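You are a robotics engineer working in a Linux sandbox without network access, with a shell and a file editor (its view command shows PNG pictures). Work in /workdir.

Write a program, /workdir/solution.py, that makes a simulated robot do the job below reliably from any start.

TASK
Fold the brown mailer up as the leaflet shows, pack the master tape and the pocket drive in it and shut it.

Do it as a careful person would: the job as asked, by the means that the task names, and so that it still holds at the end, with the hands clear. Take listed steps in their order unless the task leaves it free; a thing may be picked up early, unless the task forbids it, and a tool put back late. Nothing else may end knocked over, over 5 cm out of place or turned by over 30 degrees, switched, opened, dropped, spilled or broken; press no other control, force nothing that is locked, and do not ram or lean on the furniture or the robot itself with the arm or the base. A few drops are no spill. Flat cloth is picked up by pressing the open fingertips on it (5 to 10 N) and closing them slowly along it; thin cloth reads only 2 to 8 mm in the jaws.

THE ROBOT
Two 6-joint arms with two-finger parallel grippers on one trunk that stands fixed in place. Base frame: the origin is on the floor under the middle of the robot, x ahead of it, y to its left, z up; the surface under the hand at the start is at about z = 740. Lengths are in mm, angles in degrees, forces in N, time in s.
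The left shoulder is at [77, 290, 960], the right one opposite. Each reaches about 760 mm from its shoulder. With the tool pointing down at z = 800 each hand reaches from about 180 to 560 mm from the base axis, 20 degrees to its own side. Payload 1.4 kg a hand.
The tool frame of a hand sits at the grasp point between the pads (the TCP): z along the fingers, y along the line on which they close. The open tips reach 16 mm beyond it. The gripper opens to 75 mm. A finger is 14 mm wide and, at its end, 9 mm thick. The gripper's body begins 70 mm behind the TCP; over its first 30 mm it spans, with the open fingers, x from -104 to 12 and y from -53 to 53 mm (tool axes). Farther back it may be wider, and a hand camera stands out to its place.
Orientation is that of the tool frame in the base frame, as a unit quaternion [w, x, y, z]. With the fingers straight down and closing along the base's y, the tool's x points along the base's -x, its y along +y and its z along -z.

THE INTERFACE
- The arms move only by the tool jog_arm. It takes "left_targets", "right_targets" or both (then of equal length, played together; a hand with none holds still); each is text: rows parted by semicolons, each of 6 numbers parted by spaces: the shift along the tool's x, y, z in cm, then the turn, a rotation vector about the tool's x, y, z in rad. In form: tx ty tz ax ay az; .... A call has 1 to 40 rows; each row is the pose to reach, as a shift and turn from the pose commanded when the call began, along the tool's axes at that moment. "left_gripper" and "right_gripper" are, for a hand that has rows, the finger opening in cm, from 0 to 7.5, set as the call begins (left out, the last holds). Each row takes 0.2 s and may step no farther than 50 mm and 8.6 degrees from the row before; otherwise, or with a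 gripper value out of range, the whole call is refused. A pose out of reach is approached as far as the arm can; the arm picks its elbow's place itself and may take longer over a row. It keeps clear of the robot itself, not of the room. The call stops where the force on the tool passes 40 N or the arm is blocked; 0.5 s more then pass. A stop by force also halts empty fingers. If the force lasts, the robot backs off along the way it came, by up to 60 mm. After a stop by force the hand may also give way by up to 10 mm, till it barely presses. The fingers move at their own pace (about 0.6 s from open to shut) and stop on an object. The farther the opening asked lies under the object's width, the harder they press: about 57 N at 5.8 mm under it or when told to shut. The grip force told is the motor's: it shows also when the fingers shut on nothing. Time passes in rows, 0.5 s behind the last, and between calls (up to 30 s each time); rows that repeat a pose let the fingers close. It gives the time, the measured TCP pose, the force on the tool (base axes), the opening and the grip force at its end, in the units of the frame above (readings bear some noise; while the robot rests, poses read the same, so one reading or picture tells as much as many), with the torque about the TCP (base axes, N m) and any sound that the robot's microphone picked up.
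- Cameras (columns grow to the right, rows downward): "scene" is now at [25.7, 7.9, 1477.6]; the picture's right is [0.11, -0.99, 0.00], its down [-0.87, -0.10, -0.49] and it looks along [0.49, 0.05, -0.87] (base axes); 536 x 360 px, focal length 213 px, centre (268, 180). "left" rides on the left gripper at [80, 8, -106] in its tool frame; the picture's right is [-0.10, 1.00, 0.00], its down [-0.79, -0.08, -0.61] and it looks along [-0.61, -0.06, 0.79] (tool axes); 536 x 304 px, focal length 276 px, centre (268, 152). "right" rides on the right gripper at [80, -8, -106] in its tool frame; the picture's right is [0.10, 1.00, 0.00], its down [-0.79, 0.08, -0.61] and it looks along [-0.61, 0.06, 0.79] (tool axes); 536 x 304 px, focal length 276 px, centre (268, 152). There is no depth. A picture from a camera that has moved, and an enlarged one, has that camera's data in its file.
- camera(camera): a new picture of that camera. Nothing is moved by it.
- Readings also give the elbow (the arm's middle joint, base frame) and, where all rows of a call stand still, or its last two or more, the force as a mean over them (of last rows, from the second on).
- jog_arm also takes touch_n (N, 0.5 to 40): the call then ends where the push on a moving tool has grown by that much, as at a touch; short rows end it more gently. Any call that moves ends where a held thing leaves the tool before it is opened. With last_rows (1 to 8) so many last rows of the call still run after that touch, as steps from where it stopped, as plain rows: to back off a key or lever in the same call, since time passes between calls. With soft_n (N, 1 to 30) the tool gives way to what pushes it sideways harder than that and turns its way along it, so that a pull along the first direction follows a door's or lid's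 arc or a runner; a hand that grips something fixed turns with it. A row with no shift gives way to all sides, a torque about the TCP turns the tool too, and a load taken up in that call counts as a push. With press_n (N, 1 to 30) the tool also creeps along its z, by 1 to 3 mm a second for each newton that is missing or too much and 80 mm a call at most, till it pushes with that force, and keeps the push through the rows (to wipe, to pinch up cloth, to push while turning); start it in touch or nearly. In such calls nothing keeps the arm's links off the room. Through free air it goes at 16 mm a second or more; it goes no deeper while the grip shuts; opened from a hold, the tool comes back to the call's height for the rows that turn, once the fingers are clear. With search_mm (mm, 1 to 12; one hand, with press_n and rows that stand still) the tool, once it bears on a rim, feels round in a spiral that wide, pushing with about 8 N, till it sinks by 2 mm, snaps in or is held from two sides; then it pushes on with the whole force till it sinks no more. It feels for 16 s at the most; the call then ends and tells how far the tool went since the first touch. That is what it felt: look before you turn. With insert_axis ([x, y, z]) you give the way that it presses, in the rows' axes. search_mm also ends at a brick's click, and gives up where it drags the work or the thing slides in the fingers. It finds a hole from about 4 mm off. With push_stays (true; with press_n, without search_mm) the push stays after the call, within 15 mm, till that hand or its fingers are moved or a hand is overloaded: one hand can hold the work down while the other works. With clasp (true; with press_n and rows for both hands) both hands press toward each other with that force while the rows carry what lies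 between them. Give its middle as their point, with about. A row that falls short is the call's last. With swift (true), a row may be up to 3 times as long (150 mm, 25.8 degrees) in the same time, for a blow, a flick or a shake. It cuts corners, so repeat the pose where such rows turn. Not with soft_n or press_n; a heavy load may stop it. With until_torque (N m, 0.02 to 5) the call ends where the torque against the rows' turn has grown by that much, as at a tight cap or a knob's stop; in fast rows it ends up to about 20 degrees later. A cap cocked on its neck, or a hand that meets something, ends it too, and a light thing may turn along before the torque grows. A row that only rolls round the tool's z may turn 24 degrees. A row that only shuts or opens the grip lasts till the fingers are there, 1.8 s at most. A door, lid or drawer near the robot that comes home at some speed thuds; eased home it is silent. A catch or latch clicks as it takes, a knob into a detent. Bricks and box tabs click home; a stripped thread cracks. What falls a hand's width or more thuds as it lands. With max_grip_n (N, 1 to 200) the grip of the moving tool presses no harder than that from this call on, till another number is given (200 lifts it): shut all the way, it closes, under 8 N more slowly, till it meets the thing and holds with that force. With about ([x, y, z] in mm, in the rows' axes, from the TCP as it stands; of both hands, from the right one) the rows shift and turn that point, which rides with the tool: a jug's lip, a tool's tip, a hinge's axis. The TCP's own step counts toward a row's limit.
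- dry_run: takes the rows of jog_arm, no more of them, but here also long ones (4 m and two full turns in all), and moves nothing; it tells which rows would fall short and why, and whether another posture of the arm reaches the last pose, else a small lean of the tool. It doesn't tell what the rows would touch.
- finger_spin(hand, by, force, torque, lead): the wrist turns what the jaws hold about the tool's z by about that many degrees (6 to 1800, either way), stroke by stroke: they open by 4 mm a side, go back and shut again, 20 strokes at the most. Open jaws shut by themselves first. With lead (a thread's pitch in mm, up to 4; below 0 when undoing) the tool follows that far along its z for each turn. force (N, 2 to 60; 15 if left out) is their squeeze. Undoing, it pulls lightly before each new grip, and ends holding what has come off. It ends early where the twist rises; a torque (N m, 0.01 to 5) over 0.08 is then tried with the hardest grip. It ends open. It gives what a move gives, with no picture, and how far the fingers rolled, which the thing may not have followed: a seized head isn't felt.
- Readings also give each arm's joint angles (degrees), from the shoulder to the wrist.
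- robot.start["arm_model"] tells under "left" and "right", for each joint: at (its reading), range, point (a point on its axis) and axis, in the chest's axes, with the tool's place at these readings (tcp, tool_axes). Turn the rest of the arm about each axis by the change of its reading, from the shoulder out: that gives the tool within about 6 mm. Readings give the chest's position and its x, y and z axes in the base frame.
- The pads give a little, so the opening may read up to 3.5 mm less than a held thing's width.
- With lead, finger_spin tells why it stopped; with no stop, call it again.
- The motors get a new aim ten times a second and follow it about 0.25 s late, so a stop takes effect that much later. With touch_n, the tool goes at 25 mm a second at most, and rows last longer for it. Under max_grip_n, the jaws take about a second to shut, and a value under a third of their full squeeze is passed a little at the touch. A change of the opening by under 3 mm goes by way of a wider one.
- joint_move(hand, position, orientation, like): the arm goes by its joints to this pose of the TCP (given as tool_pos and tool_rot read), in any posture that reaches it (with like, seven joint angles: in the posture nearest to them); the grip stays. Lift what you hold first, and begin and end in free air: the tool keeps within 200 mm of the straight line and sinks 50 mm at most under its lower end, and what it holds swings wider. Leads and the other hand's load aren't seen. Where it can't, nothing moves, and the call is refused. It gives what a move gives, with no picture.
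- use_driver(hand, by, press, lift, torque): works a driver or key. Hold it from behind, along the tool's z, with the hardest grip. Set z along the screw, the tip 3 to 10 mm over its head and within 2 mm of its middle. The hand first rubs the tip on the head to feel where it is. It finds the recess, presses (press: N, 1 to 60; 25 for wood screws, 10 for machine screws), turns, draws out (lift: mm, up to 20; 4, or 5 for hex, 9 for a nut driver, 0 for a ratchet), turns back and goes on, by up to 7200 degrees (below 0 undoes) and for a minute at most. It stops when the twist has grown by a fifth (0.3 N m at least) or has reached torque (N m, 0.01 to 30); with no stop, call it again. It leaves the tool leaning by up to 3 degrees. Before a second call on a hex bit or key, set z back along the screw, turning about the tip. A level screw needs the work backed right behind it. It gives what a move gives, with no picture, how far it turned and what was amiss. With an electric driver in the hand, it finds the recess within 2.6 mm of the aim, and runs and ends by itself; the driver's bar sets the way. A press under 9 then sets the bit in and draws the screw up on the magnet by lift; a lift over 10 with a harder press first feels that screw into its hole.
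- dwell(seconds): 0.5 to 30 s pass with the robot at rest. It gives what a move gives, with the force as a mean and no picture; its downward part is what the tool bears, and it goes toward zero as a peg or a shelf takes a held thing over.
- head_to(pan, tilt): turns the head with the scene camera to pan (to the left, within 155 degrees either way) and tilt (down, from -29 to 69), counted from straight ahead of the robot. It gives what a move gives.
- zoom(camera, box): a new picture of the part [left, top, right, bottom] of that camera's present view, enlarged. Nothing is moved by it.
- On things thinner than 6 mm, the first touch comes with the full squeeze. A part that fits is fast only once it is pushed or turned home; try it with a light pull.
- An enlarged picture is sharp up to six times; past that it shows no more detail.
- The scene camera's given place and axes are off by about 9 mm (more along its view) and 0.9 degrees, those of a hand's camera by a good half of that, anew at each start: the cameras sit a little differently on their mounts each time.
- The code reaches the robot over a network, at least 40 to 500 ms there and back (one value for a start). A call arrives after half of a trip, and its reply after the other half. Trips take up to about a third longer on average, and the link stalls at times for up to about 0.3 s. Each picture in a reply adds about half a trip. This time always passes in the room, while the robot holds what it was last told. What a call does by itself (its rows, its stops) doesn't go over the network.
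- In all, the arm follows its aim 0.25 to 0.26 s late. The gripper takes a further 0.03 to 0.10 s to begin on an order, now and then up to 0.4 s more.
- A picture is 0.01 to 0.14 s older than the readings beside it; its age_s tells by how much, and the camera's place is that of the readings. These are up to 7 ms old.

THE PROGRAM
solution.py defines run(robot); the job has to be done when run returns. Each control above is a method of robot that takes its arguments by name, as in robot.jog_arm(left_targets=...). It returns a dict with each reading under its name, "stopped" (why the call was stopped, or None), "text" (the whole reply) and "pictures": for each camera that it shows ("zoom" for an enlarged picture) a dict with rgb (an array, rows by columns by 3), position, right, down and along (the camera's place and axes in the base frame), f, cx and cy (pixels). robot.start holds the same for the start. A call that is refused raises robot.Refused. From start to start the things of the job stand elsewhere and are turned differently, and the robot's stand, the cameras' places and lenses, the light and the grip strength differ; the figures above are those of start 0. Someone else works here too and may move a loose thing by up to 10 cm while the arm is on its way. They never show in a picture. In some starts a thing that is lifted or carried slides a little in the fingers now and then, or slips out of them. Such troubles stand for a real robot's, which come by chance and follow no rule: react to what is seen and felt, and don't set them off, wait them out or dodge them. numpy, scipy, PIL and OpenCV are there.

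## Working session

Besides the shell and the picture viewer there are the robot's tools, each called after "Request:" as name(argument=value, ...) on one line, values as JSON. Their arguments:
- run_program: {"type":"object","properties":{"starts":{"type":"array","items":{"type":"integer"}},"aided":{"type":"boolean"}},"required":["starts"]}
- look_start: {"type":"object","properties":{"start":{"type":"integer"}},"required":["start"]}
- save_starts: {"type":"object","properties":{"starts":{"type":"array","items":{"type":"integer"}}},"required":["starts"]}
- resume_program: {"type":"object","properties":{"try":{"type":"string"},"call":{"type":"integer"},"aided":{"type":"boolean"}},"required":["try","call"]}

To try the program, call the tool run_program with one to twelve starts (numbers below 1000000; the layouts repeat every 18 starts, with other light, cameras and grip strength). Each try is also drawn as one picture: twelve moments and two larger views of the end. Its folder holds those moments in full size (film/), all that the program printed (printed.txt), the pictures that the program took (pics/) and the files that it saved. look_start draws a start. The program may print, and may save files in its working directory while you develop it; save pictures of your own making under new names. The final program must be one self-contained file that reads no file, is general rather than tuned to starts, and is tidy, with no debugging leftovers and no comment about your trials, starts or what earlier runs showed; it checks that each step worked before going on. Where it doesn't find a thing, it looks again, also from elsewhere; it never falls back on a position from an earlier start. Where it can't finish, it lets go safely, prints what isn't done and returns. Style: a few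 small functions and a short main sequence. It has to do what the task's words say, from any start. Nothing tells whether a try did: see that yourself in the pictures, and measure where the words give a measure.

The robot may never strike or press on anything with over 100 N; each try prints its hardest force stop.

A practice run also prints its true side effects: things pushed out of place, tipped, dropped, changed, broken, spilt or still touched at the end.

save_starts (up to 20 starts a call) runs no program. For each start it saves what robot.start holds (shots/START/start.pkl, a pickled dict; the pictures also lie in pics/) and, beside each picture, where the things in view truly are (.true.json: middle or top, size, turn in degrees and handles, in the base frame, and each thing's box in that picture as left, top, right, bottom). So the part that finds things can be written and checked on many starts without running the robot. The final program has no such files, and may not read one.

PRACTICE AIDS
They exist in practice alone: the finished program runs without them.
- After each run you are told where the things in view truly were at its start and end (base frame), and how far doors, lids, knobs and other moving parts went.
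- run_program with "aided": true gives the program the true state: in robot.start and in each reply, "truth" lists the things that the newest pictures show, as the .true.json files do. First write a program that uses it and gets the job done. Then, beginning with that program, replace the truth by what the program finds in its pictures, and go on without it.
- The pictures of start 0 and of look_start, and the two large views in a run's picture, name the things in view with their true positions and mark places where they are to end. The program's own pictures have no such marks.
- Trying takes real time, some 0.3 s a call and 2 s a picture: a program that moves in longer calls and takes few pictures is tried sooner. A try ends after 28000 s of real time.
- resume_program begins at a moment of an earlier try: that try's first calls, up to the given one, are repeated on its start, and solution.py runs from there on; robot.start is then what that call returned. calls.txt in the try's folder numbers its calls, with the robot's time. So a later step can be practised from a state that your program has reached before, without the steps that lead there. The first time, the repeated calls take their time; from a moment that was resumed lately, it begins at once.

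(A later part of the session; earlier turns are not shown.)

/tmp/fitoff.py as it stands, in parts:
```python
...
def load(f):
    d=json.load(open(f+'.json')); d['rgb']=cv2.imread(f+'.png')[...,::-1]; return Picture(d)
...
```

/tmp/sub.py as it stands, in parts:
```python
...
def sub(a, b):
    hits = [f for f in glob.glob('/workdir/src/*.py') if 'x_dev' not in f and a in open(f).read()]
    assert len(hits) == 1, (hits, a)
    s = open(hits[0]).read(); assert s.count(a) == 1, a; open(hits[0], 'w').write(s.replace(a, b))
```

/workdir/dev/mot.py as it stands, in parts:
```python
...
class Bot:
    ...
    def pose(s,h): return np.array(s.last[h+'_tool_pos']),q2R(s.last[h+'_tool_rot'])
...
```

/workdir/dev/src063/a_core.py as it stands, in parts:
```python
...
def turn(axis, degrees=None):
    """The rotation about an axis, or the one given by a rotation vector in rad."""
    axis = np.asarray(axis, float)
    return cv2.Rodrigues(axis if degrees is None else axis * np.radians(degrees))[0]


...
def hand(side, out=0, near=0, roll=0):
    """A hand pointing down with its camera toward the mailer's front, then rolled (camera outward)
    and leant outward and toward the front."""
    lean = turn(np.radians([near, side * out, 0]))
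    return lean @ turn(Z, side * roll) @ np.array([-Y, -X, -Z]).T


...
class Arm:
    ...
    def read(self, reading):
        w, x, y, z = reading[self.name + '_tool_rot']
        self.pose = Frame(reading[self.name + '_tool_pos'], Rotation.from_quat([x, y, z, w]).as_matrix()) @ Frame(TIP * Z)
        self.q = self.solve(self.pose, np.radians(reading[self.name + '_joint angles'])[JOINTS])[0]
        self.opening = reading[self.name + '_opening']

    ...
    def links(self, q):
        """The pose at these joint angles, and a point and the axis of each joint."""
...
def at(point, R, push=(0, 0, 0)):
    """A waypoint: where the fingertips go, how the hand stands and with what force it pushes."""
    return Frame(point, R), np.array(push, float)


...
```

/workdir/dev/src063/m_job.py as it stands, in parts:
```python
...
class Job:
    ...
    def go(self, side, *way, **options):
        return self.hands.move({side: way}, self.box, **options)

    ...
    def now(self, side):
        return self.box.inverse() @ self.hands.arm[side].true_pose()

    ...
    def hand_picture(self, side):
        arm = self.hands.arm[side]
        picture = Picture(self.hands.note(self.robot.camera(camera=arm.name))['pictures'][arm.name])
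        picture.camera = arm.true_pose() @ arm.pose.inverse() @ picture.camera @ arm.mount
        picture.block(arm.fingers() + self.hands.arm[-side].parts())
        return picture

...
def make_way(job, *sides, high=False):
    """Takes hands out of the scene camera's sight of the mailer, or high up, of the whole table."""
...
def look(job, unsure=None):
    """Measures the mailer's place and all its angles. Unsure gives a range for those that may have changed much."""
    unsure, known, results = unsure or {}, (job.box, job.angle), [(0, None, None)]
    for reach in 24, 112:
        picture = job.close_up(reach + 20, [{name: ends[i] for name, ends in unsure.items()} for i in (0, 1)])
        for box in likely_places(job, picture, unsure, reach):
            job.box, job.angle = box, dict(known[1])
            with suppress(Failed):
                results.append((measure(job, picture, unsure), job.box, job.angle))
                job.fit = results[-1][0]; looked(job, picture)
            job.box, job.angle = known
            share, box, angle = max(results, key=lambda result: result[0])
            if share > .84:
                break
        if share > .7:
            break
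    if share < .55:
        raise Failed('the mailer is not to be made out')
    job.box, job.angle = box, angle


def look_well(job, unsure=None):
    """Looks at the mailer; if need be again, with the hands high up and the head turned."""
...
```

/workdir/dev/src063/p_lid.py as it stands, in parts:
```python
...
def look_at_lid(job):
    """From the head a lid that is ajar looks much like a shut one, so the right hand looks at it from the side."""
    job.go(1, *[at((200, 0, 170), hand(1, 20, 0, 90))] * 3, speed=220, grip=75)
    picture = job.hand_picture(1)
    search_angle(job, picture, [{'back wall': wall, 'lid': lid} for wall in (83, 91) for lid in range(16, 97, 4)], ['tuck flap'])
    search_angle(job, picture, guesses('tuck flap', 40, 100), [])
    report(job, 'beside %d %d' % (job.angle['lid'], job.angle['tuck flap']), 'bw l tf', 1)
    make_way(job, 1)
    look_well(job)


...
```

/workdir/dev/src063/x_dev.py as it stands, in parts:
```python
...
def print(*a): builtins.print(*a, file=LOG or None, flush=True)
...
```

```bash
cd /workdir; grep -n -B7 -A3 "out of reach\|STOPPED" runs/063_start219/log.txt | cut -c1-170 | head -90; cat src/o_place.py
```

```text
23-saw       #54 master tape 0.77 [ 622.5 -149.5  741.2] -98 err [-3.5  6.5] 1 tilt 0
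24-saw       #54 pocket drive 0.84 [ 514.5 -235.5  741.2] -17 err [-1.5  3.5] -0 tilt 0
25-dragged   #58 t=133 box [386  19 742] 27/0  R [-34.1 -87.8   0.3] F [-0.3 -3.4 -3.1] op 0.0 L [140.3  58.   17.9] F [ 0.8 -3.3 -9. ] op 0.0
26-look      #61 fit 0.23 box [383.5  16.2 741.2] 22.9 err [-2.5 -1.8] -4.1 tilt 0 
27-look      #61 fit 0.33 box [385.7  18.7 741.2] 25.1 err [-0.3  0.7] -1.9 tilt 0 
28-look      #61 fit 0.21 box [384.2  12.5 741.2] 21.6 err [-1.8 -5.5] -5.4 tilt 0 
29-look      #62 fit 0.86 box [381.6  20.4 741.2] 27.9 err [-4.4  2.4] 0.9 tilt 0 
30:STOPPED stopped in row 12 (left hand): the force on the tool passed its limit at 40 N (the readings are from after the stop); the commanded pose is now the measured on
31-Setback: a move was stopped
32-FAILED a move was stopped #63 t=157 box [387  18 742] 27/0  R [-11.9 -81.4  56.8] F [-0. -0.  0.] op 0.0 L [ 67.2 115.9   6.3] F [-0.  0.  0.] op 0.0
33-look      #68 fit 0.91 box [382.1  20.3 741.2] 27.8 err [-4.9  2.3] 0.8 tilt 0 
--
106-touch     #279 t=598 box [390 -19 745] -92/4 low=0 L [-214.8  -25.    -3.7] F [ 5.6  0.3 -3.4] op 0.0 R [59.  51.2 94.2] F [  0.4  -1.3 -14.8] op 1.9
107-lift      #280 t=602 box [389 -20 743] -91/2 low=43 L [-158.1  -25.    95.7] F [ 2.1 -0.1  0.5] op 0.0 R [59.1 51.2 94.3] F [  0.4  -1.3 -14.8] op 1.9
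108-look      #283 fit 0.86 box [386.9 -17.1 741.2] -90.2 err [-2.1  2.9] 0.8 tilt 2 fw=90(90) bw=89(88) rfe=96(90) rbe=82(89) row=88(90) rwt=91(79.2) riw=89(100) lfe=97(
109-roll 64 22 #285 t=613 box [389 -20 742] -91/0 low=69 lwt=8.5 liw=8 fw=90? bw=87 l=3 llw=-3 L [-147.7   -9.4   96.3] F [ 0.6 -0.3  0.4] op 61.7
110-roll 90 71 #286 t=615 box [389 -20 742] -91/0 low=90 lwt=54.6 liw=14 fw=90? bw=87? l=3 llw=-3 L [-78.2  -8.7  73.9] F [ 1.  -0.  -2.6] op 61.7
111-roll 90 152 #287 t=616 box [389 -20 741] -91/0 low=90 lwt=98.9 liw=60 fw=90 bw=87? l=3 llw=-3? L [-89.7 -12.2  28.3] F [-1.7  0.  -2.7] op 62.2
112-deep      #289 t=618 box [389 -20 742] -91/0 low=89 lwt=96.5 liw=54 fw=90 bw=87? L [-73.3 -11.7  22.6] F [-0.5  1.7 -2.3] op 46.1
113:STOPPED stopped in row 1 (left hand): the held thing left the tool; the commanded pose is now the measured one
114-shut      #292 t=622 box [390 -21 741] -91/0 low=90 lwt=67.4 liw=112 fw=88 bw=87? l=-0 L [-76.6  -9.2  22. ] F [ 0.   0.8 -1.5] op 8.2 R [59.  47.5 93.1] F [  0.3  -4
115-rock 20 0 #296 t=627 box [389 -21 741] -91/0 low=90 lwt=70.1 liw=110 L [-73.3 -11.3  21.3] F [  0.    0.2 -10.6] op 8.9 g 33.0 lean -1.1
116-rock 20 4 #297 t=629 box [389 -22 741] -91/0 low=90 lwt=73.8 liw=106 L [-73.8 -14.6  20.2] F [ -1.5   0.9 -11. ] op 10.1 g 24.0 lean 2.4
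--
136-slid master tape #351 t=722 box [385  46 741] -93/0  R [279.7 110.3  12.7] F [ 1.2 -2.2 -6.3] op 0.0
137-look      #354 fit 0.90 box [380.6  49.2 741.2] -92.3 err [-4.4  3.2] 0.7 tilt 0 fw=86(89) bw=91(91?) rfe=95(90?) rbe=83(90?) row=88(90?) rwt=92(79.3) riw=89(100?) lf
138-saw       #355 master tape 0.11 [365.1  57.7 760.2] 88 err [-117.9  298.7] 4 tilt 0
139-saw       #357 master tape 0.75 [ 481.5 -236.5  741.2] -96 err [-1.5  4.5] 0 tilt 0
140-saw       #360 master tape 0.74 [ 478.  -235.   741.2] -94 err [-5.  6.] 2 tilt 0
141-table     #361 t=743 box [385  46 741] -93/0  R [280.  105.5  -7.5] F [ 0.2 -0.2 -2.4] op 74.7
142-gripped   #363 t=746 box [385  46 741] -93/0  R [279.4 107.9  -3.1] F [ 0.4 -0.1  1. ] op 56.2
143:Setback: a pose is out of reach of the right hand
144:FAILED a pose is out of reach of the right hand #366 t=752 box [385  46 741] -93/0  R [278.4 109.6   2.3] F [ 0.2  0.  -0.2] op 74.7 L [-217.6  -79.3  189.4] F [-0.2 
145-look      #369 fit 0.89 box [380.7  49.2 741.2] -92.3 err [-4.3  3.2] 0.7 tilt 0 fw=86(89) bw=91(91?) rfe=95(90?) rbe=83(90?) row=87(90?) rwt=92(79.3) riw=89(100?) lf
146-saw       #370 master tape 0.10 [364.2  57.7 760.2] 88 err [-117.8  296.7] 4 tilt 0
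147-saw       #372 master tape 0.75 [ 481.5 -235.5  741.2] -96 err [-0.5  3.5] 0 tilt 0
148-saw       #375 master tape 0.74 [ 478.  -234.   741.2] -94 err [-4.  5.] 2 tilt 0
149-table     #376 t=776 box [385  46 741] -93/0  R [280.2 103.4  -7.5] F [-0.  -0.2 -2.4] op 74.7
150-gripped   #378 t=778 box [385  46 741] -93/0  R [278.1 107.9  -1.3] F [ 0.2 -0.1  0.5] op 56.4
151:Setback: a pose is out of reach of the right hand
152:FAILED a pose is out of reach of the right hand #381 t=785 box [385  46 741] -93/0  R [277.8 109.7   2.6] F [-0.  -0.1 -0.2] op 74.6 L [-217.6  -79.4  189.4] F [-0.2 
153-look      #384 fit 0.90 box [380.7  49.2 741.2] -92.3 err [-4.3  3.2] 0.7 tilt 0 fw=86(89) bw=91(91?) rfe=95(90?) rbe=83(90?) row=88(90?) rwt=92(79.3) riw=89(100?) lf
154-saw       #385 master tape 0.09 [364.2  57.7 760.2] 88 err [-118.8  295.7] 4 tilt 0
155-saw       #387 master tape 0.75 [ 482.5 -233.5  741.2] -94 err [-0.5  4.5] 2 tilt 0
156-saw       #390 master tape 0.73 [ 478.  -233.   741.2] -94 err [-5.  5.] 2 tilt 0
157-table     #391 t=808 box [385  46 741] -93/0  R [278.8 104.2  -7.2] F [-0.  -0.  -2.7] op 74.6
158-gripped   #393 t=810 box [385  46 741] -93/0  R [277.4 106.3  -3.6] F [0.2 0.1 1.2] op 56.9
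159:Setback: a pose is out of reach of the right hand
160:FAILED a pose is out of reach of the right hand #396 t=817 box [385  46 741] -93/0  R [276.1 108.5   2.6] F [-0.   0.1 -0.2] op 74.4 L [-217.5  -79.   189.9] F [-0.  
161-look      #399 fit 0.89 box [380.6  49.2 741.2] -92.3 err [-4.4  3.2] 0.7 tilt 0 fw=86(89) bw=92(91?) rfe=95(90?) rbe=83(90?) row=87(90?) rwt=92(79.3) riw=89(100?) lf
162-saw       #400 master tape 0.10 [365.1  57.7 760.2] 88 err [-116.9  294.7] 4 tilt 0
163-saw       #402 master tape 0.75 [ 481.5 -232.5  741.2] -94 err [-0.5  4.5] 1 tilt 0
164-saw       #405 master tape 0.73 [ 478.  -231.   741.2] -93 err [-4.  6.] 2 tilt 0
165-table     #406 t=840 box [385  46 741] -93/0  R [277.1 104.4  -7.3] F [-0.1 -0.1 -2.6] op 74.4
166-gripped   #408 t=842 box [385  46 741] -93/0  R [275.3 106.1  -4.1] F [0.2 0.1 1.3] op 56.2
167:Setback: a pose is out of reach of the right hand
168:FAILED a pose is out of reach of the right hand #411 t=848 box [385  46 741] -93/0  R [274.1 107.9   1.8] F [0.1 0.1 0. ] op 74.5 L [-217.5  -78.8  189.8] F [-0.1 -0.
169-look      #414 fit 0.90 box [380.7  49.3 741.2] -92.3 err [-4.3  3.3] 0.7 tilt 0 fw=86(89) bw=92(91?) rfe=95(90?) rbe=83(90?) row=88(90?) rwt=92(79.3) riw=89(100?) lf
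170-saw       #415 master tape 0.11 [364.2  57.8 760.2] 88 err [-117.8  292.8] 2 tilt 0
171-saw       #417 master tape 0.76 [ 480.5 -230.5  741.2] -93 err [-1.5  4.5] -0 tilt 0
--
194-held      #482 t=981 box [389  43 742] -91/0 bw=91 l=-1 tf=67? llw=0 rlw=-0? L [-20.8 -56.8  47.5] F [ -0.1   1.4 -15.3] op 2.5
195-look      #483 fit 0.83 box [384.4  46.8 741.2] -90.0 err [-4.6  3.8] 1.0 tilt 0 fw=86(88) bw=91(91) tf=63(67?) rfe=96(90) rbe=83(90?) row=88(90?) rwt=94(79.4) riw=89
196-look      #483 fit 0.64 box [384.4  42.1 741.2] -89.8 err [-4.6 -0.9] 1.2 tilt 0 fw=86(88) bw=91(91) tf=63(67?) rfe=95(90) rbe=83(90?) row=84(90?) rwt=92(79.4) riw=87
197-look      #483 fit 0.75 box [384.3  47.1 741.2] -89.9 err [-4.7  4.1] 1.1 tilt 0 fw=86(88) bw=91(91) tf=63(67?) rfe=96(90) rbe=82(90?) row=88(90?) rwt=92(79.4) riw=88
198-wing 21   #485 t=990 box [389  43 744] -91/3 bw=91 l=-1? tf=67? llw=0? rlw=30 R [102.5  54.2  97. ] F [-0.3 -2.  -0.1] op 51.4 L [-21.  -58.7  47.4] F [  0.4   1.5 -1
199-wing 78   #486 t=991 box [388  43 745] -91/4 bw=91? l=4 tf=67? llw=0? rlw=82 R [77.7 36.6 98.9] F [-0.8 -1.2  0.5] op 51.4 L [-21.  -59.2  47.5] F [  0.5   1.5 -15.6]
200-wing 135  #487 t=994 box [389  43 741] -91/0 bw=82 l=-3 tf=67 llw=0? rlw=142 R [ 42.5  70.9 110.1] F [-1.7  1.3 -0.1] op 51.7 L [-21.2 -59.   47.6] F [  0.8   1.6 -15
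201:STOPPED stopped in row 1 (right hand): the held thing left the tool; the commanded pose is now the measured one
202-pinch     #490 t=998 box [388  43 742] -92/0 bw=84 l=2 tf=38 llw=0? rlw=172 R [ 42.5  59.4 108.7] F [0.2 0.1 0.1] op 7.2 L [-21.5 -60.2  46.3] F [  0.1   1.4 -15.3] o
203-rest      #492 t=1007 box [388  43 742] -92/0 bw=84 l=2? tf=38? llw=0? rlw=102 R [145.7  39.5 113.5] F [ 1.  -0.5  1. ] op 52.5 L [-21.2 -60.7  46.2] F [ -0.3   1.3 -
204-look      #500 fit 0.83 box [381.1  52.7 741.2] -93.2 err [-4.9  3.7] 0.8 tilt 0 fw=85(87) bw=86(84?) tf=55(57) rfe=94(89?) rbe=83(89?) rlw=100(102) row=87(90?) rwt=9


MIDDLE = vec(0, 45, 0)  # the flat blank lies within 230 mm of this point
SLIDING = .42  # friction of card on the table
WORKING_ROOM = {1: (355, 205, 0), 0: (0, 0, 0), -1: (-295, 125, 0)}  # how far a hand that works from the side stands out


def placed(job, point, where, yaw):
    """The mailer's frame with this point of it at this place."""
    R = turn(Z, yaw)
    return Frame(vec(*where, job.box.p[2]) - R @ (point * vec(1, 1, 0)), R)


def best_place(job, point, where, yaws, landings, outline=corners({}), ahead=slice(-90, 91, 5)):
    """The mailer's frame with a point of it near a place: its outline clear of other things at each yaw,
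    and at the last with room on the table to land a finger at some spots."""
    places = np.insert(np.mgrid[ahead, -90:91:5].reshape(2, -1).T + where, 2, 0, axis=1)[:, None]
    clear = job.table.clear(places + np.concatenate([(outline - point) @ turn(Z, yaw).T for yaw in yaws]))
    inside = job.table.inside(places + (np.array(landings) - point) @ turn(Z, yaws[-1]).T)
    lack = np.maximum(15 - clear.min(axis=1), 0) + np.maximum(22 - inside.min(axis=1), 0)
    return placed(job, point, places[np.argmin(np.linalg.norm(places[:, 0, :2] - where, axis=1) + 5 * lack), 0, :2], yaws[-1])


def blank_place(job):
    """Where the front wall's edge is handy for the right hand and the lid's wing for the left, and neither is too near the trunk."""
    places = [best_place(job, MIDDLE, (400, 40), [yaw], [(26, -124, 0), (-92, 211, 0)]) for yaw in (-47, -41, -35)]
    return next((place for place in places if place.p[0] > 340), places[-1])


def tray_place(job, side=0, flap=0, spot=(0, 0, 0)):
    """Where the mailer stands once its walls are up: with room for a hand on one side and,
    if need be, with table beyond a side flap's end or at a spot."""
    outline = np.vstack([corners({'front wall': 90, 'back wall': 66}), np.linspace(0, WORKING_ROOM[side], 16)])
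    places = [best_place(job, np.zeros(3), (386, 25), [yaw], [(flap * 224, -27, 0), spot], outline, slice(-5, 31, 5))
              for yaw in (-90, 14 * flap - 90)]
    return places[int(places[0].p[0] > 405)]


def lies_at(job, goal, point=(0, 0, 0), turned=4):
    return np.linalg.norm(job.box(point) - goal(point)) < 11.5 and abs(wrap(job.box.yaw - goal.yaw)) < turned


def slide(job, sides, goal, force, extra=1.):
    """Takes the mailer to the goal with hands that press on it or grip it."""
    grasps, start, twist = {side: job.now(side) for side in sides}, job.box, wrap(goal.yaw - job.box.yaw)
    pivot = np.mean([grasp.p for grasp in grasps.values()], axis=0)
    poses = [placed(job, pivot, (start(pivot) + share * (goal(pivot) - start(pivot)))[:2], start.yaw + share * twist)
             for share in np.linspace(0, extra, 9)]
    ways = {}
    for side, grasp in grasps.items():
        path = [pose @ grasp for pose in poses]
        heading = np.gradient([step.p for step in path], axis=0)
        heading /= np.linalg.norm(heading, axis=1)[:, None] + .3
        ways[side] = [(path[0], -force * Z)] + [(step, force * (SLIDING * h - Z)) for step, h in zip(path, heading)]
    job.hands.move(ways, speed=90)
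    job.box = goal


def press_spots(start, goal):
    """For each hand, a spot well inside the blank, far out on its own side and clear of the trunk, and how the hand stands there."""
    inside = cv2.erode(np.uint8(LABELS >= 0), np.ones((57, 57)))[::20, ::20]
    spots, pose = np.insert(np.argwhere(inside)[:, ::-1] * 10. - GRID, 2, 0, axis=1), start.toward(goal, .5)
    ahead, left, _ = (pose(spots) - (370, pose(MIDDLE)[1], 0)).T
    cost = .8 * np.maximum(np.abs(ahead) - 15, 0) + 3 * np.maximum(305 - np.minimum(start(spots), goal(spots))[:, 0], 0)
    return {side: (spots[np.argmin(np.abs(left + side * 125) + cost)], turn(Z, -90 - pose.yaw) @ hand(side, out=28, roll=72))
            for side in NAME}


def drag(job):
    """Presses the fingertips of both hands on the flat blank, and slides and turns it toward its place."""
    goal = blank_place(job)
    twist = wrap(goal.yaw - job.box.yaw)
    if abs(twist) > 48:
        goal = best_place(job, MIDDLE, (400, 40), job.box.yaw + np.sign(twist) * np.arange(0, 45, 11), [MIDDLE])
    spots = press_spots(job.box, goal).items()
    job.both({side: [at(spot + 80 * Z, R), at(spot + 35 * Z, R)] for side, (spot, R) in spots}, speed=220, grip=0)
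    job.both({side: [at(spot + 2 * Z, R)] for side, (spot, R) in spots}, speed=50)
    slide(job, NAME, goal, 6, 1.1)
    report(job, 'dragged', '', 1, -1)


def place_blank(job):
    attempt(job, 'turn the flat mailer', drag, lambda: lies_at(job, blank_place(job), MIDDLE, 6), tries=9)


def place_tray(job, side=0, flap=0, spot=(0, 0, 0)):
    """Moves the mailer by its front wall."""
    def carry(job):
        grip_front(job, -1, 28, 9, 0)
        grasp = job.now(-1)
        slide(job, [-1], goal, 0)
        report(job, 'slid', '', -1)
        job.go(-1, at(grasp.p + (grasp.p - job.now(-1).p) * (1, 1, 0), grasp.R))  # friction in the joints leaves the hand short
        report(job, 'carried', '', -1)
    goal = tray_place(job, side, flap, spot)
    attempt(job, 'set the mailer straight', carry, lambda: lies_at(job, goal) and job.angle['front wall'] > 78,
            {'back wall': (56, 100)})
```

```bash
cd /workdir; cat src/o_things.py
```

```text
HAND_VIEWS = [at((260, -90, 190), hand(1, 0, -25)), at((315, 10, 190), hand(1, 0, 0, 90)), at((240, 30, 190), hand(1, 0, 0, 90))]


def item_views(job):
    """Pictures of the table: first the scene camera's, then the right hand's from several places."""
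    make_way(job, 1, high=True)
    yield job.scene_picture(vec(450, -130, job.box.p[2]) + CUBE * (260, 380, 0))
    for view in HAND_VIEWS:
        job.hands.move({1: [view]}, Frame((380, 0, job.box.p[2]), turn(Z, -90)), speed=220, grip=0)
        yield job.hand_picture(1)


def see_items(job, names):
    """Finds items anywhere on the table."""
    best = dict.fromkeys(names, (0, None))
    for picture in item_views(job):
        job.table.crop(picture)
        for name in names:
            if best[name][0] < .55:
                best[name] = max(best[name], find_item(picture, name, vec(450, -130, job.box.p[2]), 380), key=lambda found: found[0])
                saw(job, picture, name, *best[name])
        if min(score for score, _ in best.values()) >= .55:
            break
    make_way(job, 1)
    for name, (score, item) in best.items():
        if score < .3:
            raise Failed('the %s is not to be seen' % name)
        job.items[name] = item
        job.table.forget(item.p, 85)


def from_shoulder(job, points):
    return np.asarray(points)[..., :2] - job.hands.arm[1].points[0, :2]


def from_walls(job, points):
    """How far points of the table lie from all card that stands up."""
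    card = corners(job.angle)
    return np.linalg.norm((job.box(card[card[:, 2] > 30]) - points[..., None, :])[..., :2], axis=-1).min(axis=-1, initial=1000)


def reaching(job, point):
    """How the right hand stands to press on a point: it leans toward its shoulder when far,
    away from it when near, and away from upright card."""
    x, y = from_shoulder(job, point)
    near = np.interp(np.hypot(x, y), [150, 290, 400, 650], [-25, 0, 0, 48])
    out = np.interp(from_walls(job, point), [110, 190], [28, -15])
    return turn(vec(y, -x, 0) / np.hypot(x, y), near) @ turn(Z, -90) @ hand(1, out, 0, 90)


def slide_item(job, name, goal):
    """Presses shut fingers on an item and slides it over the table."""
    start = job.items[name](ITEMS[name] * Z)
    path = np.linspace(start, (*goal[:2], start[2]), 12)
    R, heading = reaching(job, start), (path[-1] - start) / (np.linalg.norm(path[-1] - start) + 1)
    job.hands.move({1: [at(start + 70 * Z - 30 * R[:, 2], R), at(start + 30 * Z, R)]}, speed=220, grip=0)
    job.hands.move({1: [at(start - 2 * Z, R, -force * Z) for force in (0, 1, 2, 4, 7, 7)]}, speed=50)
    if job.hands.arm[1].true_pose().p[2] < start[2] - 11:
        raise Failed('the fingers missed the ' + name)
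    job.hands.move({1: [at(point, reaching(job, point), 7 * (SLIDING * heading - Z)) for point in path]}, speed=110)
    report(job, 'slid ' + name, '', 1)


def from_card(job, points):
    card = job.box(EDGE_POINT[CUT])[:, :2]
    return np.where(panel_at(job.box.inverse()(points)) < 0, np.linalg.norm(points[:, None, :2] - card, axis=2).min(axis=1), 0)


def room(job, points):
    """How far an item at these points would lie outside the space in which the blank is turned and folded."""
    across, along, _ = tray_place(job, 1, 1).inverse()(points).T
    turning = np.linalg.norm((points - blank_place(job)(MIDDLE))[:, :2], axis=1) - 275
    return np.min([turning, np.maximum(np.abs(along + 20) - 95, across - 365), from_card(job, points) - 65], axis=0)


def free_spots(job, name, lack):
    """Spots to slide an item to, the best first: where nothing is lacking, well on the table,
    in easy reach and clear of the other item."""
    points, start = job.table.points[::2, ::2].reshape(-1, 3), job.items[name].p
    points = points[job.table.inside(points) > 40]
    reach = np.linalg.norm(from_shoulder(job, points), axis=1)
    cost = 20 * np.maximum([lack(points), 65 - job.table.inside(points), 65 - job.table.clear(points)], 0).sum(axis=0)
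    cost += 2 * np.maximum(np.abs(reach - 335) - 90, 0) + .3 * np.linalg.norm(points - start, axis=1)
    for other in job.items.keys() - {name}:
        gaps = np.linalg.norm(np.linspace(start, points, 12) - job.items[other].p, axis=2)
        cost += 20 * np.maximum(125 - gaps[-1], 0) + 4 * np.maximum(95 - gaps.min(axis=0), 0)
    return points[cost.argsort()]


def park(job, name):
    """Slides an item out of the way of the folding. The left hand holds the blank down if it lies on it."""
    if from_card(job, job.items[name].p[None])[0] < 50:
        spot, R = press_spots(job.box, job.box)[-1]
        hold(job, -1, spot[:2], R, -12 * Z)
    slide_item(job, name, free_spots(job, name, lambda points: 10 - room(job, points))[0])


def clear_space(job):
    """Parks the items that lie in the way, the outer one first."""
    for _ in range(8):
        see_items(job, ITEMS)
        spare = {name: room(job, item.p[None])[0] for name, item in job.items.items()}
        names = [name for name in ITEMS if spare[name] < -12]
        if not names:
            return
        try_once(job, lambda job: park(job, max(names, key=spare.get)))
    raise Failed('could not slide the %s out of the way' % ' and the '.join(names))


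def grasp_stance(job, item, margin=0):
    """How the right hand can stand to grip an item across its width, clear of the mailer and the room's walls, or None."""
    arm = job.hands.arm[1]
    if item.p[0] > 280 + margin and from_walls(job, item.p) > 135 + margin:
        for out in 0, -12, 12:
            for grasp in sorted((item, item @ Frame(R=turn(Z, 180))), key=lambda grasp: grasp.gap(job.box)[1]):
                q, miss = arm.solve(grasp @ Frame((15, 0, 60), hand(1, out, 0, 90)), arm.q)
                pose, joints, axes = arm.links(q)
                outermost = np.r_[pose([(-110, 55, -90), (-110, -55, -90), (100, 0, -128)]), joints[3] + np.outer((70, -70), axes[3])]
                spare = np.degrees(np.minimum(q - arm.limits[0], arm.limits[1] - q)).min()
                if miss < 1 and spare > 6 + margin / 3 and job.table.clear(outermost, aloft=True).min() > 10 + margin:
                    return grasp, hand(1, out, 0, 90)
    return None


def handy_spot(job, name):
    """The spot to slide an item to so that the hand can grip it."""
    def lack(points):
        return np.maximum(155 - from_walls(job, points), np.linalg.norm(points - job.box((300, 0, 0)), axis=1) / 10)
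    spots, R = free_spots(job, name, lack), job.items[name].R
    return next((spot for margin in (18, 6) for spot in spots[:240:3] if grasp_stance(job, Frame(spot, R), margin)), spots[0])


def holds(job, name):
    return abs(job.hands.arm[1].opening - ITEMS[name][1]) < 6


def pick_up(job, name, grasp, R):
    """Checks an item's place with the hand's camera, and grips it. Gives the pose of the grip."""
    job.hands.move({1: [at((15, 0, 110), R), at((15, 0, 60), R)]}, grasp, speed=220, grip=75)
    picture = job.hand_picture(1)
    score, item = find_item(picture, name, grasp.p, 40)
    saw(job, picture, name, score, item)
    twist = wrap(2 * (item.yaw - grasp.yaw)) / 2
    if score < .5 or abs(twist) > 15:
        raise Failed('the %s has been moved' % name)
    grasp = Frame(item.p, turn(Z, twist) @ grasp.R)
    job.hands.move({1: [at(z * Z, R) for z in (32, 9, 5, 1, -3)] + [at(-3 * Z, R, -4 * Z)]}, grasp, speed=60)
    report(job, 'table', '', 1)
    height = job.now(1).p[2] + 7  # the fingertips have felt where the table is
    job.hands.move({1: [at(height * Z, R)]}, grasp)
    job.hands.grip(1, 0)
    report(job, 'gripped', '', 1)
    return grasp @ Frame(height * Z, R)


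def lay_in(job, name, level):
    """Carries an item, as low as the wall allows, to the middle of the mailer and lays it down at this height."""
    R, pose = turn(X, 7) @ hand(1, 5, 0, 90), job.now(1)
    beside = [at((x, pose.p[1], 40), pose.R) for x in (pose.p[0], max(pose.p[0], 270))]
    beside += [at((270, -25, 42), R), at((175, -25, 45), R)]
    over = [at((165, -28, 92), R), at((0, -20, 90), R), at((0, -4, 75), R)]
    for way, speed in (beside, 130), (over, 130), ([at((0, 4, level + 11), R)], 60):
        if not holds(job, name):
            raise Failed('the %s is not in the fingers' % name)
        job.go(1, *way, speed=speed)
    report(job, 'lowered', 'l fw', 1)
    job.hands.grip(1, ITEMS[name][1] + 6)
    job.go(1, at((0, -4, level + 70), R), at((0, -25, 120), R), speed=100)


def put_back(job, picked):
    """Takes an item that is still in the fingers back to where they picked it up."""
    pose = job.now(1)
    job.go(1, at((*pose.p[:2], 100), pose.R), at((pose.p[0], -25, 110), pose.R), at((270, -25, 110), pose.R), speed=130)
    job.hands.move({1: [at(100 * Z, picked.R), at(2 * Z, picked.R)]}, Frame(picked.p), speed=130)
    job.hands.grip(1, 75)


def fetch(job, name, level):
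    """Packs an item, or first slides it to where the hand can grip it."""
    see_items(job, [name])
    stance = grasp_stance(job, job.items[name])
    if stance is None:
        return slide_item(job, name, handy_spot(job, name))
    picked = pick_up(job, name, *stance)
    try:
        lay_in(job, name, level)
    except Failed:
        if job.hands.arm[1].opening > 20:
            put_back(job, picked)
        raise


def is_packed(job, name, level):
    picture = job.close_up()
    score, item = find_item(picture, name, job.box(level * Z), 40)
    saw(job, picture, name, score, item)
    return score > .35 and (np.abs(job.box.inverse()(item.p)[:2]) < (40, 28)).all()


def pack(job):
    """Packs first the item that is the handier, and the other on top of it."""
    place_tray(job, 1, spot=(270, 40, 0))
    see_items(job, ITEMS)
    level = 3
    for name in sorted(ITEMS, key=lambda name: grasp_stance(job, job.items[name]) is None):
        attempt(job, 'pack the ' + name, lambda job: fetch(job, name, level), lambda: is_packed(job, name, level), tries=8)
        del job.items[name]
        level += ITEMS[name][2]
```

```bash
cd /workdir; grep -c "out of reach" runs/0{55,56,57,59,60,62,63}_start*/log.txt runs/058*/printed.txt | grep -v ":0"; sed -n 136,145p runs/063_start219/log.txt | cut -c150-400; grep -n "FAILED a pose" runs/063_start219/log.txt | cut -c150-400; sed -n 60,278p src/a_core.py
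```

```text
runs/055_start58/log.txt:1
runs/059_start1030/log.txt:2
runs/062_start220/log.txt:1
runs/063_start219/log.txt:8

) riw=89(100?) lfe=99(90) lbe=87(90) low=89(90) lwt=90(79.7) liw=88(100)






  189.4] F [-0.2 -0.1  0.4] op 45.0
) riw=89(100?) lfe=99(90) lbe=87(90) llw=-4(-3) low=89(90) lwt=90(79.7) liw=88(100)
79.3  189.4] F [-0.2 -0.1  0.4] op 45.0
79.4  189.4] F [-0.2 -0.1  0.4] op 45.0
79.   189.9] F [-0.  -0.1  0.1] op 45.0
8  189.8] F [-0.1 -0.1  0.2] op 45.0
    """A place and a rotation."""

    def __init__(self, p=(0, 0, 0), R=np.eye(3)):
        self.p, self.R = np.array(p, float), np.array(R, float)

    def __call__(self, points):
        return np.asarray(points, float) @ self.R.T + self.p

    def __matmul__(self, other):
        return Frame(self(other.p), self.R @ other.R)

    def inverse(self):
        return Frame(-self.R.T @ self.p, self.R.T)

    def toward(self, other, share):
        return Frame(self.p + (other.p - self.p) * share, self.R @ turn(rotvec(self.R.T @ other.R) * share))

    def gap(self, other):
        return np.linalg.norm(self.p - other.p), np.degrees(np.linalg.norm(rotvec(self.R.T @ other.R)))

    @property
    def yaw(self):
        return np.degrees(np.arctan2(self.R[1, 0], self.R[0, 0]))


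class Arm:
    """One arm's kinematics. Its poses are those of the point between the fingertips."""

    def __init__(self, side, reading, model):
        self.side, self.name = side, NAME[side]
        chest = Frame(reading['chest position'], np.array(reading['chest axes']).T)
        self.at = np.radians(model['at'])[JOINTS]
        self.limits = np.radians(np.add(model['range'], (.5, -.5)))[JOINTS].T
        self.limits[0, 2] = np.radians(25)  # a straight elbow might flip over
        self.points = chest(model['point'])[JOINTS]
        axes = (np.array(model['axis']) @ chest.R.T)[JOINTS]
        self.axes = axes / np.linalg.norm(axes, axis=1)[:, None]
        tool = Rotation.from_matrix(np.array(model['tool_axes']).T).as_matrix()
        self.home = chest @ Frame(model['tcp'], tool) @ Frame(TIP * Z)
        self.offset = np.zeros(6)  # from the joints' readings to their true angles
        self.shift = np.zeros(3)  # from where the arm is told to stand to where it does
        self.mount = Frame()  # from where the hand's camera is told to sit to where it does
        self.read(reading)
        self.settle()

    def read(self, reading):
        w, x, y, z = reading[self.name + '_tool_rot']
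        self.pose = Frame(reading[self.name + '_tool_pos'], Rotation.from_quat([x, y, z, w]).as_matrix()) @ Frame(TIP * Z)
        self.q = self.solve(self.pose, np.radians(reading[self.name + '_joint angles'])[JOINTS])[0]
        self.opening = reading[self.name + '_opening']

    def settle(self):
        """Takes the present pose as what the motors were last told."""
        self.sent = self.pose
        self.aim, self.push = self.true_pose(), np.zeros(3)

    def links(self, q):
        """The pose at these joint angles, and a point and the axis of each joint."""
        link, points, axes = Frame(), [], []
        for point, axis, angle in zip(self.points, self.axes, q - self.at):
            points.append(link(point))
            axes.append(link.R @ axis)
            R = turn(axis * angle)
            link = link @ Frame(point - R @ point, R)
        return link @ self.home, np.array(points), np.array(axes)

    def forward(self, q):
        """The pose and the Jacobian at these joint angles."""
        pose, points, axes = self.links(q)
        return pose, np.vstack([np.cross(axes, pose.p - points).T, axes.T])

    def solve(self, pose, q):
        """The joint angles near q for a pose, and by how much they miss it. At a joint's limit the hand's rotation gives way first."""
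        weight = vec(1, 1, 1, 40, 40, 40)
        for _ in range(40):
            now, J = self.forward(q)
            miss, J = weight * np.r_[pose.p - now.p, rotvec(pose.R @ now.R.T)], J * weight[:, None]
            for _ in range(2):
                step = np.linalg.solve(J.T @ J + (4 + 20 * np.linalg.norm(miss)) * np.eye(6), J.T @ miss)
                J = J * ~((q <= self.limits[0]) & (step < 0) | (q >= self.limits[1]) & (step > 0))
            q = np.clip(q + step, *self.limits)
            if np.abs(step).max() < 1e-4:
                break
        return q, np.linalg.norm(miss)

    def loaded(self, pose, push, q):
        """What to tell the soft joints so that they push with a force at a true pose."""
        q, miss = self.solve(Frame(-self.shift) @ pose, q)
        trail = self.forward(q)[1][:3].T @ push / 1000 / STIFFNESS
        return self.links(np.clip(q - self.offset + (1 + FLEX) * trail, *self.limits))[0], q, miss

    def trail(self):
        return self.solve(self.sent, self.q)[0] - self.q

    def force(self):
        """The force with which the fingertips push, from how far the joints trail."""
        weight = vec(1, 1, 1, 6, 6, 6)
        lever = self.forward(self.q)[1][:3].T * weight[:, None] / 1000
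        return np.linalg.lstsq(lever, STIFFNESS * self.trail() * weight, rcond=None)[0]

    def true_pose(self):
        return Frame(self.shift) @ self.links(self.q + self.offset - FLEX * self.trail())[0]

    def fingers(self):
        """Points whose hulls cover the fingers and the palm."""
        pose = self.true_pose()
        corners = (7, -6, 8), (7, 8, 8), (-12, -6, 6), (-12, 8, 6), (16, -6, -75), (16, 32, -75), (-70, -6, -60), (-70, 32, -60)
        return [pose([(x, side * (self.opening / 2 + y), z) for x, y, z in corners]) for side in NAME] \
            + [pose((-45, 0, -88) + CUBE * (60, 75, 12))]

    def parts(self):
        """Points whose hulls cover the whole arm."""
        pose, joints = self.true_pose(), self.links(self.q + self.offset)[1] + self.shift
        rods = [(joints[1], joints[2], 48), (joints[2], joints[3], 40), (joints[3], joints[4], 48),
                (joints[4], pose((-44, 0, -120)), 36), (pose((0, 0, -135)), pose((85, 0, -128)), 18)]
        return self.fingers() + [np.r_[a + CUBE * radius, b + CUBE * radius] for a, b, radius in rods]


def at(point, R, push=(0, 0, 0)):
    """A waypoint: where the fingertips go, how the hand stands and with what force it pushes."""
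    return Frame(point, R), np.array(push, float)


class Hands:
    """Moves both arms along waypoints."""

    def __init__(self, robot):
        self.robot = robot
        self.arm = {side: Arm(side, robot.start, robot.start['arm_model'][name]) for side, name in NAME.items()}
        self.clicks = 0
        self.lost = True  # whether the motors' aim may differ from what they were last told

    def note(self, reply):
        if 'left_tool_pos' in reply:
            for arm in self.arm.values():
                arm.read(reply)
        self.clicks += 'click' in reply['text']
        return reply

    def plan(self, arm, way, frame, speed):
        """Rows (told pose, meant pose, force) through the waypoints."""
        rows, q, last, last_push, told = [], arm.q, arm.aim, arm.push, arm.sent
        for pose, push in way:
            pose, push = frame @ pose, frame.R @ push
            shift, angle = last.gap(pose)
            count = max(shift / (speed / 5), angle / 6.5, np.linalg.norm(push - last_push) / 5, .1)
            for share in np.linspace(0, 1, int(np.ceil(count)) + 1)[1:]:
                meant, force = last.toward(pose, share), last_push + (push - last_push) * share
                before, (target, q, miss) = q, arm.loaded(meant, force, q)
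                if miss > 25:
                    raise Failed('a pose is out of reach of the %s hand' % arm.name)
                shift, angle = told.gap(target)
                parts = int(max(shift / 42, angle / 8, np.abs(q - before).max() / .16)) + 1
                rows += [(told.toward(target, (i + 1) / parts), meant, force) for i in range(parts)]
                told = target
            last, last_push = pose, push
        return rows

    def move(self, ways, frame=Frame(), speed=100, grip=None):
        """Takes the hands through their waypoints together."""
        rows = {side: self.plan(self.arm[side], way, frame, speed) for side, way in ways.items()}
        count = max(len(r) for r in rows.values())
        rows = {side: [r[i * len(r) // count] for i in range(count)] for side, r in rows.items()}
        first, lack = 0, 0
        while first < count:
            reply = self.jog({side: own[first:first + 40] for side, own in rows.items()}, grip)
            short = re.search(r'row (\d+):.*short by ([\d.]+) mm', reply['text'])  # such a row is its call's last
            last = min(count, first + (int(short[1]) if short else 40))
            for side, own in rows.items():
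                arm = self.arm[side]
                arm.sent, arm.aim, arm.push = own[last - 1]
            if reply['stopped']:
                return self.go_on(reply['stopped'], {side: own[first:] for side, own in rows.items()}, speed)
            first, lack = last, lack + (float(short[2]) + 1 if short else 0)
            self.lost |= lack > 0
            if lack > 20 and first < count:
                raise Failed('a move fell short')

    def jog(self, rows, grip):
        call = {}
        for side, own in rows.items():
            arm = self.arm[side]
            steps = [(arm.sent @ Frame(-TIP * Z)).inverse() @ row[0] @ Frame(-TIP * Z) for row in own]
            call[arm.name + '_targets'] = '; '.join('%.3f %.3f %.3f %.5f %.5f %.5f' % (*s.p / 10, *rotvec(s.R)) for s in steps)
            if grip is not None:
                call[arm.name + '_gripper'] = grip / 10
        return self.note(self.robot.jog_arm(**call))

    def go_on(self, why, rows, speed):
        """After a stop both arms go slack. A move that stopped only because card slid from the fingers is taken up again."""
        ways = {side: [(arm.aim, arm.push)] for side, arm in self.arm.items()}
        for arm in self.arm.values():
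            arm.settle()
        self.lost = True
        row = re.search(r'row (\d+).*left the tool', why)
        if not row:
            raise Failed('a move was stopped')
        self.move({**ways, **{side: [r[1:] for r in own[int(row[1]) - 1:]] for side, own in rows.items()}}, speed=speed)

    def grip(self, side, opening, force=200):
        """Opens or shuts the fingers while the hand stands still, and gives the opening that they come to."""
        call = {NAME[side] + '_targets': '0 0 0 0 0 0', NAME[side] + '_gripper': opening / 10}
        reply = self.note(self.robot.jog_arm(**call, max_grip_n=force))
        if reply['stopped']:
            self.go_on(reply['stopped'], {}, 100)
        return self.arm[side].opening

    def dwell(self, seconds):
        self.note(self.robot.dwell(seconds=seconds))

    def recover(self):
        """Tells both arms anew where to be, in the base frame. They must be in free air."""
        for arm in self.arm.values() if self.lost else ():
            tcp = arm.sent @ Frame(-TIP * Z)
            x, y, z, w = Rotation.from_matrix(tcp.R).as_quat().tolist()
            like = np.insert(np.degrees(arm.q), 2, 0).tolist()
            with suppress(self.robot.Refused):
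                self.note(self.robot.joint_move(hand=arm.name, position=tcp.p.tolist(), orientation=[w, x, y, z], like=like))
        self.lost = False
```

```bash
cd /workdir; for f in runs/055_start58 runs/059_start1030 runs/062_start220; do echo == $f; grep -B4 -A2 "out of reach" $f/log.txt | cut -c1-150 | head -12; done; sed -n 1,58p src/a_core.py; cat dev/mk.sh; cat /tmp/l.sh; python3 - <<'E'
import pickle,glob
s=pickle.load(open(sorted(glob.glob('/workdir/shots/*/start.pkl'))[0],'rb'))
print(s['arm_model']['right']['range'], s['arm_model']['right']['at'])
E
```

```text
== runs/055_start58
look      #82 fit 0.99 box [360.7  14.7 740.7] -48.5 err [2.7 0.7] -0.5 tilt 0 fw=85(85)
look      #86 fit 0.99 box [360.7  14.6 740.7] -48.4 err [2.7 0.6] -0.4 tilt 0 fw=84(85)
touch     #89 t=233 box [358  14 741] -48/0 bw=0 L [-90.2 206.2  -0.6] F [ 1.6 -7.  -3.7] op 0.0 R [-19.8   5.3   2.7] F [ -0.    4.1 -17.4] op 0.0 LI
lift      #90 t=236 box [358  14 741] -48/0 bw=2 L [-84.7 119.5 110.6] F [ 0.3 -0.1  0.8] op 0.0 R [-19.8   5.3   2.7] F [  0.    4.1 -17.4] op 0.0
  TEXT#91 left hand out of reach, approached as far as the arm can: row 2 (row 2: the arm would meet the other arm; short by 7.0 mm and 4.0 degrees)
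look      #96 fit 0.98 box [360.8  14.7 740.7] -48.4 err [1.8 0.7] -0.4 tilt 0 fw=84(85)
touch     #99 t=251 box [359  14 741] -48/0 bw=2 L [-89.8 206.4  -0.3] F [ 1.8 -7.3 -3.8] op 0.0 R [-19.8   5.4   2.6] F [  0.1   4.1 -17.4] op 0.0
== runs/059_start1030
rest      #79 t=193 box [357  15 741] -49/0 fw=85 l=0 llw=0 R [ 27.  -87.3  77.5] F [ 0.5 -0.9  1.9] op 0.1 L [-9.4 62.9  5.9] F [ -0.8  -3.4 -14.6] o
look      #82 fit 0.98 box [355.9  16.4 740.9] -49.2 err [-1.1  1.4] -0.2 tilt 0 fw=83(85?)
look      #86 fit 0.97 box [355.8  16.3 740.9] -49.1 err [-1.2  1.3] -0.1 tilt 0 fw=83(85)
touch     #89 t=215 box [357  15 741] -49/0 bw=0 L [-90.4 207.1  -0.6] F [ 1.9 -7.5 -3.7] op 0.0 R [-19.3   6.2   2.5] F [  0.    4.  -17.4] op 0.1
  TEXT#90 left hand out of reach, approached as far as the arm can: row 12 (row 12: the arm would meet the other arm; short by 12.0 mm and 1.0 degrees
lift      #90 t=218 box [357  15 741] -49/0 bw=3 L [-86.5 128.3 101.3] F [ 0.6 -0.3  4.3] op 0.0 R [-19.2   6.3   2.5] F [  0.    4.  -17.4] op 0.1
look      #95 fit 0.98 box [355.9  16.5 740.9] -49.0 err [-1.1  1.5] -0.0 tilt 0 fw=83(85)
touch     #98 t=232 box [357  15 741] -49/0 bw=3 L [-90.2 206.8  -0.7] F [ 1.9 -7.4 -3.8] op 0.0 R [-19.1   6.2   2.5] F [  0.    4.  -17.4] op 0.1
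  TEXT#99 left hand out of reach, approached as far as the arm can: row 12 (row 12: the arm would meet the other arm; short by 13.0 mm and 1.0 degrees
lift      #99 t=235 box [357  15 741] -49/0 bw=37 L [-90.2 159.8 103.7] F [ 2.  -5.6  3.5] op 0.0 R [-19.    6.2   2.5] F [  0.    4.  -17.4] op 0.1
look      #104 fit 0.94 box [356.1  16.7 740.9] -49.1 err [-0.9  1.7] -0.1 tilt 0 fw=83(85) bw=9(9)
== runs/062_start220
look      #82 fit 0.96 box [352.8   5.5 740.9] -48.6 err [-1.2 -2.5] 0.4 tilt 0 fw=83(85)
look      #86 fit 0.97 box [352.9   5.6 740.9] -48.5 err [-1.1 -2.4] 0.5 tilt 0 fw=83(85)
touch     #89 t=204 box [354   8 741] -49/0 bw=0 L [-89.9 206.2  -0.5] F [ 1.8 -7.5 -3.7] op 0.1 R [-17.8   6.1   2.4] F [ -0.2   4.2 -17.6] op 0.1
lift      #90 t=207 box [354   8 741] -49/0 bw=2 L [-83.9 118.2 111.9] F [ 0.1 -0.   0.5] op 0.1 R [-17.7   6.2   2.4] F [ -0.2   4.2 -17.6] op 0.1
  TEXT#91 left hand out of reach, approached as far as the arm can: row 2 (row 2: the arm would meet the other arm; short by 5.0 mm and 4.0 degrees)
look      #96 fit 0.97 box [352.9   5.7 740.9] -48.5 err [-1.1 -2.3] 0.5 tilt 0 fw=82(85)
touch     #99 t=220 box [354   8 741] -49/0 bw=2 L [-90.4 206.   -0.2] F [ 1.6 -7.2 -3.8] op 0.1 R [-17.6   6.3   2.3] F [ -0.3   4.3 -17.6] op 0.1
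"""Fold the brown mailer, pack the master tape and the pocket drive, and shut it.

Lengths are in mm, angles in degrees and forces in N. The mailer's frame has its origin on the table
under the middle of its floor, X along its length, Y toward the lid and Z up. A side is +1 (right) or -1.
"""
import re
from contextlib import suppress

import cv2
import numpy as np
from scipy.spatial.transform import Rotation

X, Y, Z = np.eye(3)
NAME = {1: 'right', -1: 'left'}
STIFFNESS = np.array([80, 80, 80, 10, 10, 10.])  # of the joints, N m per rad
FLEX = .055  # a loaded link gives way by this share of its joint's trail, and the readings don't show it
CUBE = np.mgrid[-1:2:2, -1:2:2, -1:2:2].reshape(3, -1).T
JOINTS = [0, 1, 3, 4, 5, 6]  # the third of the seven readings is no real joint
TIP = 16.  # the fingertips lie this far beyond the TCP


class Failed(Exception):
    """A step did not work and can't be put right."""


def vec(*values):
    return np.array(values, float)


def turn(axis, degrees=None):
    """The rotation about an axis, or the one given by a rotation vector in rad."""
    axis = np.asarray(axis, float)
    return cv2.Rodrigues(axis if degrees is None else axis * np.radians(degrees))[0]


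def rotvec(R):
    return Rotation.from_matrix(R).as_rotvec()


def wrap(degrees):
    return (degrees + 180) % 360 - 180


def sin(degrees):
    return np.sin(np.radians(degrees))


def cos(degrees):
    return np.cos(np.radians(degrees))


def hand(side, out=0, near=0, roll=0):
    """A hand pointing down with its camera toward the mailer's front, then rolled (camera outward)
    and leant outward and toward the front."""
    lean = turn(np.radians([near, side * out, 0]))
    return lean @ turn(Z, side * roll) @ np.array([-Y, -X, -Z]).T


#!/bin/bash
# usage: dev/mk.sh main.py [RUN MARK]  (development build with truth helpers; STATE = the mark of that run)
cd /workdir; (cat src/a_core.py src/b_model.py src/c_see.py src/d_table.py dev/model.py src/m_job.py src/x_dev.py src/n_step.py src/o_*.py src/p_*.py
if [ -n "$2" ]; then python3 -c "
import pickle,glob,sys
f=sorted(glob.glob('runs/$2*/marks.pkl'))[-1]; s=pickle.load(open(f,'rb'))['$3']; print('STATE =',repr(s)); print('resume',f,s[1]['calls'][1],file=sys.stderr)"; else echo "STATE = None"; fi
cat "$1") > solution.py
python3 dev/names.py
l() { python3 loc/t2.py $1 2>&1 | grep -v '^look\|^saw' | sed -E 's/ +/ /g; s/ (R|L) \[[^]]*\] F \[[^]]*\] op -?[0-9.]+//g; s/ [LR]\.f\|[a-z]+//g; s/ NEAR$//; s/ #[0-9]+ t=[0-9]+ box//' | cut -c1-220; }
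lf() { python3 loc/t2.py $1 2>&1 | grep -v '^look\|^saw' | sed -E 's/ +/ /g; s/ NEAR$//; s/ #[0-9]+ t=[0-9]+ box//; s/([0-9])\.[0-9]?([] ])/\1\2/g' | cut -c1-220; }
[[-148.0, 173.0], [-88.0, 118.0], [0.0, 0.0], [2.0, 175.0], [-88.0, 88.0], [2.0, 178.0], [-118.0, 118.0]] [30.79, 15.31, 0.0, 92.55, 72.04, 89.72, 30.73]
```

```bash
cd /workdir; grep -A22 "^#363 " runs/063_start219/replies.txt | grep -i "right_joint\|right_tool"; cat /tmp/sub.py
cat > /tmp/e1.py <<'E'
exec(open('/tmp/sub.py').read())
sub("""    R, pose = turn(X, 7) @ hand(1, 5, 0, 90), job.now(1)
    beside = [at((x, pose.p[1], 40), pose.R) for x in (pose.p[0], max(pose.p[0], 270))]
""","""    R, pose, arm = turn(X, 7) @ hand(1, 5, 0, 90), job.now(1), job.hands.arm[1]
    unwound = pose.R @ arm.pose.R.T @ arm.links(arm.q - (0, 0, 0, 0, 0, .2 * arm.q[5]))[0].R  # the wrist must turn back the way it came
    beside = [at((*pose.p[:2], 40), pose.R), at((max(pose.p[0], 270), pose.p[1], 40), unwound)]
""")
sub("""    job.go(1, *[at((200, 0, 170), hand(1, 20, 0, 90))] * 3, speed=220, grip=75)
    picture = job.hand_picture(1)
""","""    job.go(1, *[at((200, 0, 170), hand(1, 20, 0, 90))] * 3, speed=220, grip=75)
    picture, by_head = job.hand_picture(1), (job.box, dict(job.angle))
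""")
sub("""    make_way(job, 1)
    look_well(job)


def first""","""    make_way(job, 1)
    with suppress(Failed):
        if look(job) > .7:
            return
    job.box, job.angle = by_head  # an upright lid is easily missed from the side


def first""")
sub("""Unsure gives a range for those that may have changed much.\"\"\"
""","""Unsure gives a range for those that may have changed much.
    Gives the share of its edges that are found.\"\"\"
""")
sub("""    job.box, job.angle = box, angle

""","""    job.box, job.angle = box, angle
    return share

""")
E
python3 /tmp/e1.py; diff -r src dev/src063
```

```text
right_tool_pos: [481.3, -237.3, 757.5]
right_tool_rot: [-0.018, 0.737, 0.675, -0.021]
right_joint angles: [2.6, 48.9, 0.0, 87.5, 46.9, 90.0, 97.5]
import glob
def sub(a, b):
    hits = [f for f in glob.glob('/workdir/src/*.py') if 'x_dev' not in f and a in open(f).read()]
    assert len(hits) == 1, (hits, a)
    s = open(hits[0]).read(); assert s.count(a) == 1, a; open(hits[0], 'w').write(s.replace(a, b))
diff -r src/m_job.py dev/src063/m_job.py
237,238c237
<     """Measures the mailer's place and all its angles. Unsure gives a range for those that may have changed much.
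<     Gives the share of its edges that are found."""
---
>     """Measures the mailer's place and all its angles. Unsure gives a range for those that may have changed much."""
256d254
<     return share
diff -r src/o_things.py dev/src063/o_things.py
160,162c160,161
<     R, pose, arm = turn(X, 7) @ hand(1, 5, 0, 90), job.now(1), job.hands.arm[1]
<     unwound = pose.R @ arm.pose.R.T @ arm.links(arm.q - (0, 0, 0, 0, 0, .2 * arm.q[5]))[0].R  # the wrist must turn back the way it came
<     beside = [at((*pose.p[:2], 40), pose.R), at((max(pose.p[0], 270), pose.p[1], 40), unwound)]
---
>     R, pose = turn(X, 7) @ hand(1, 5, 0, 90), job.now(1)
>     beside = [at((x, pose.p[1], 40), pose.R) for x in (pose.p[0], max(pose.p[0], 270))]
diff -r src/p_lid.py dev/src063/p_lid.py
177c177
<     picture, by_head = job.hand_picture(1), (job.box, dict(job.angle))
---
>     picture = job.hand_picture(1)
182,185c182
<     with suppress(Failed):
<         if look(job) > .7:
<             return
<     job.box, job.angle = by_head  # an upright lid is easily missed from the side
---
>     look_well(job)
```

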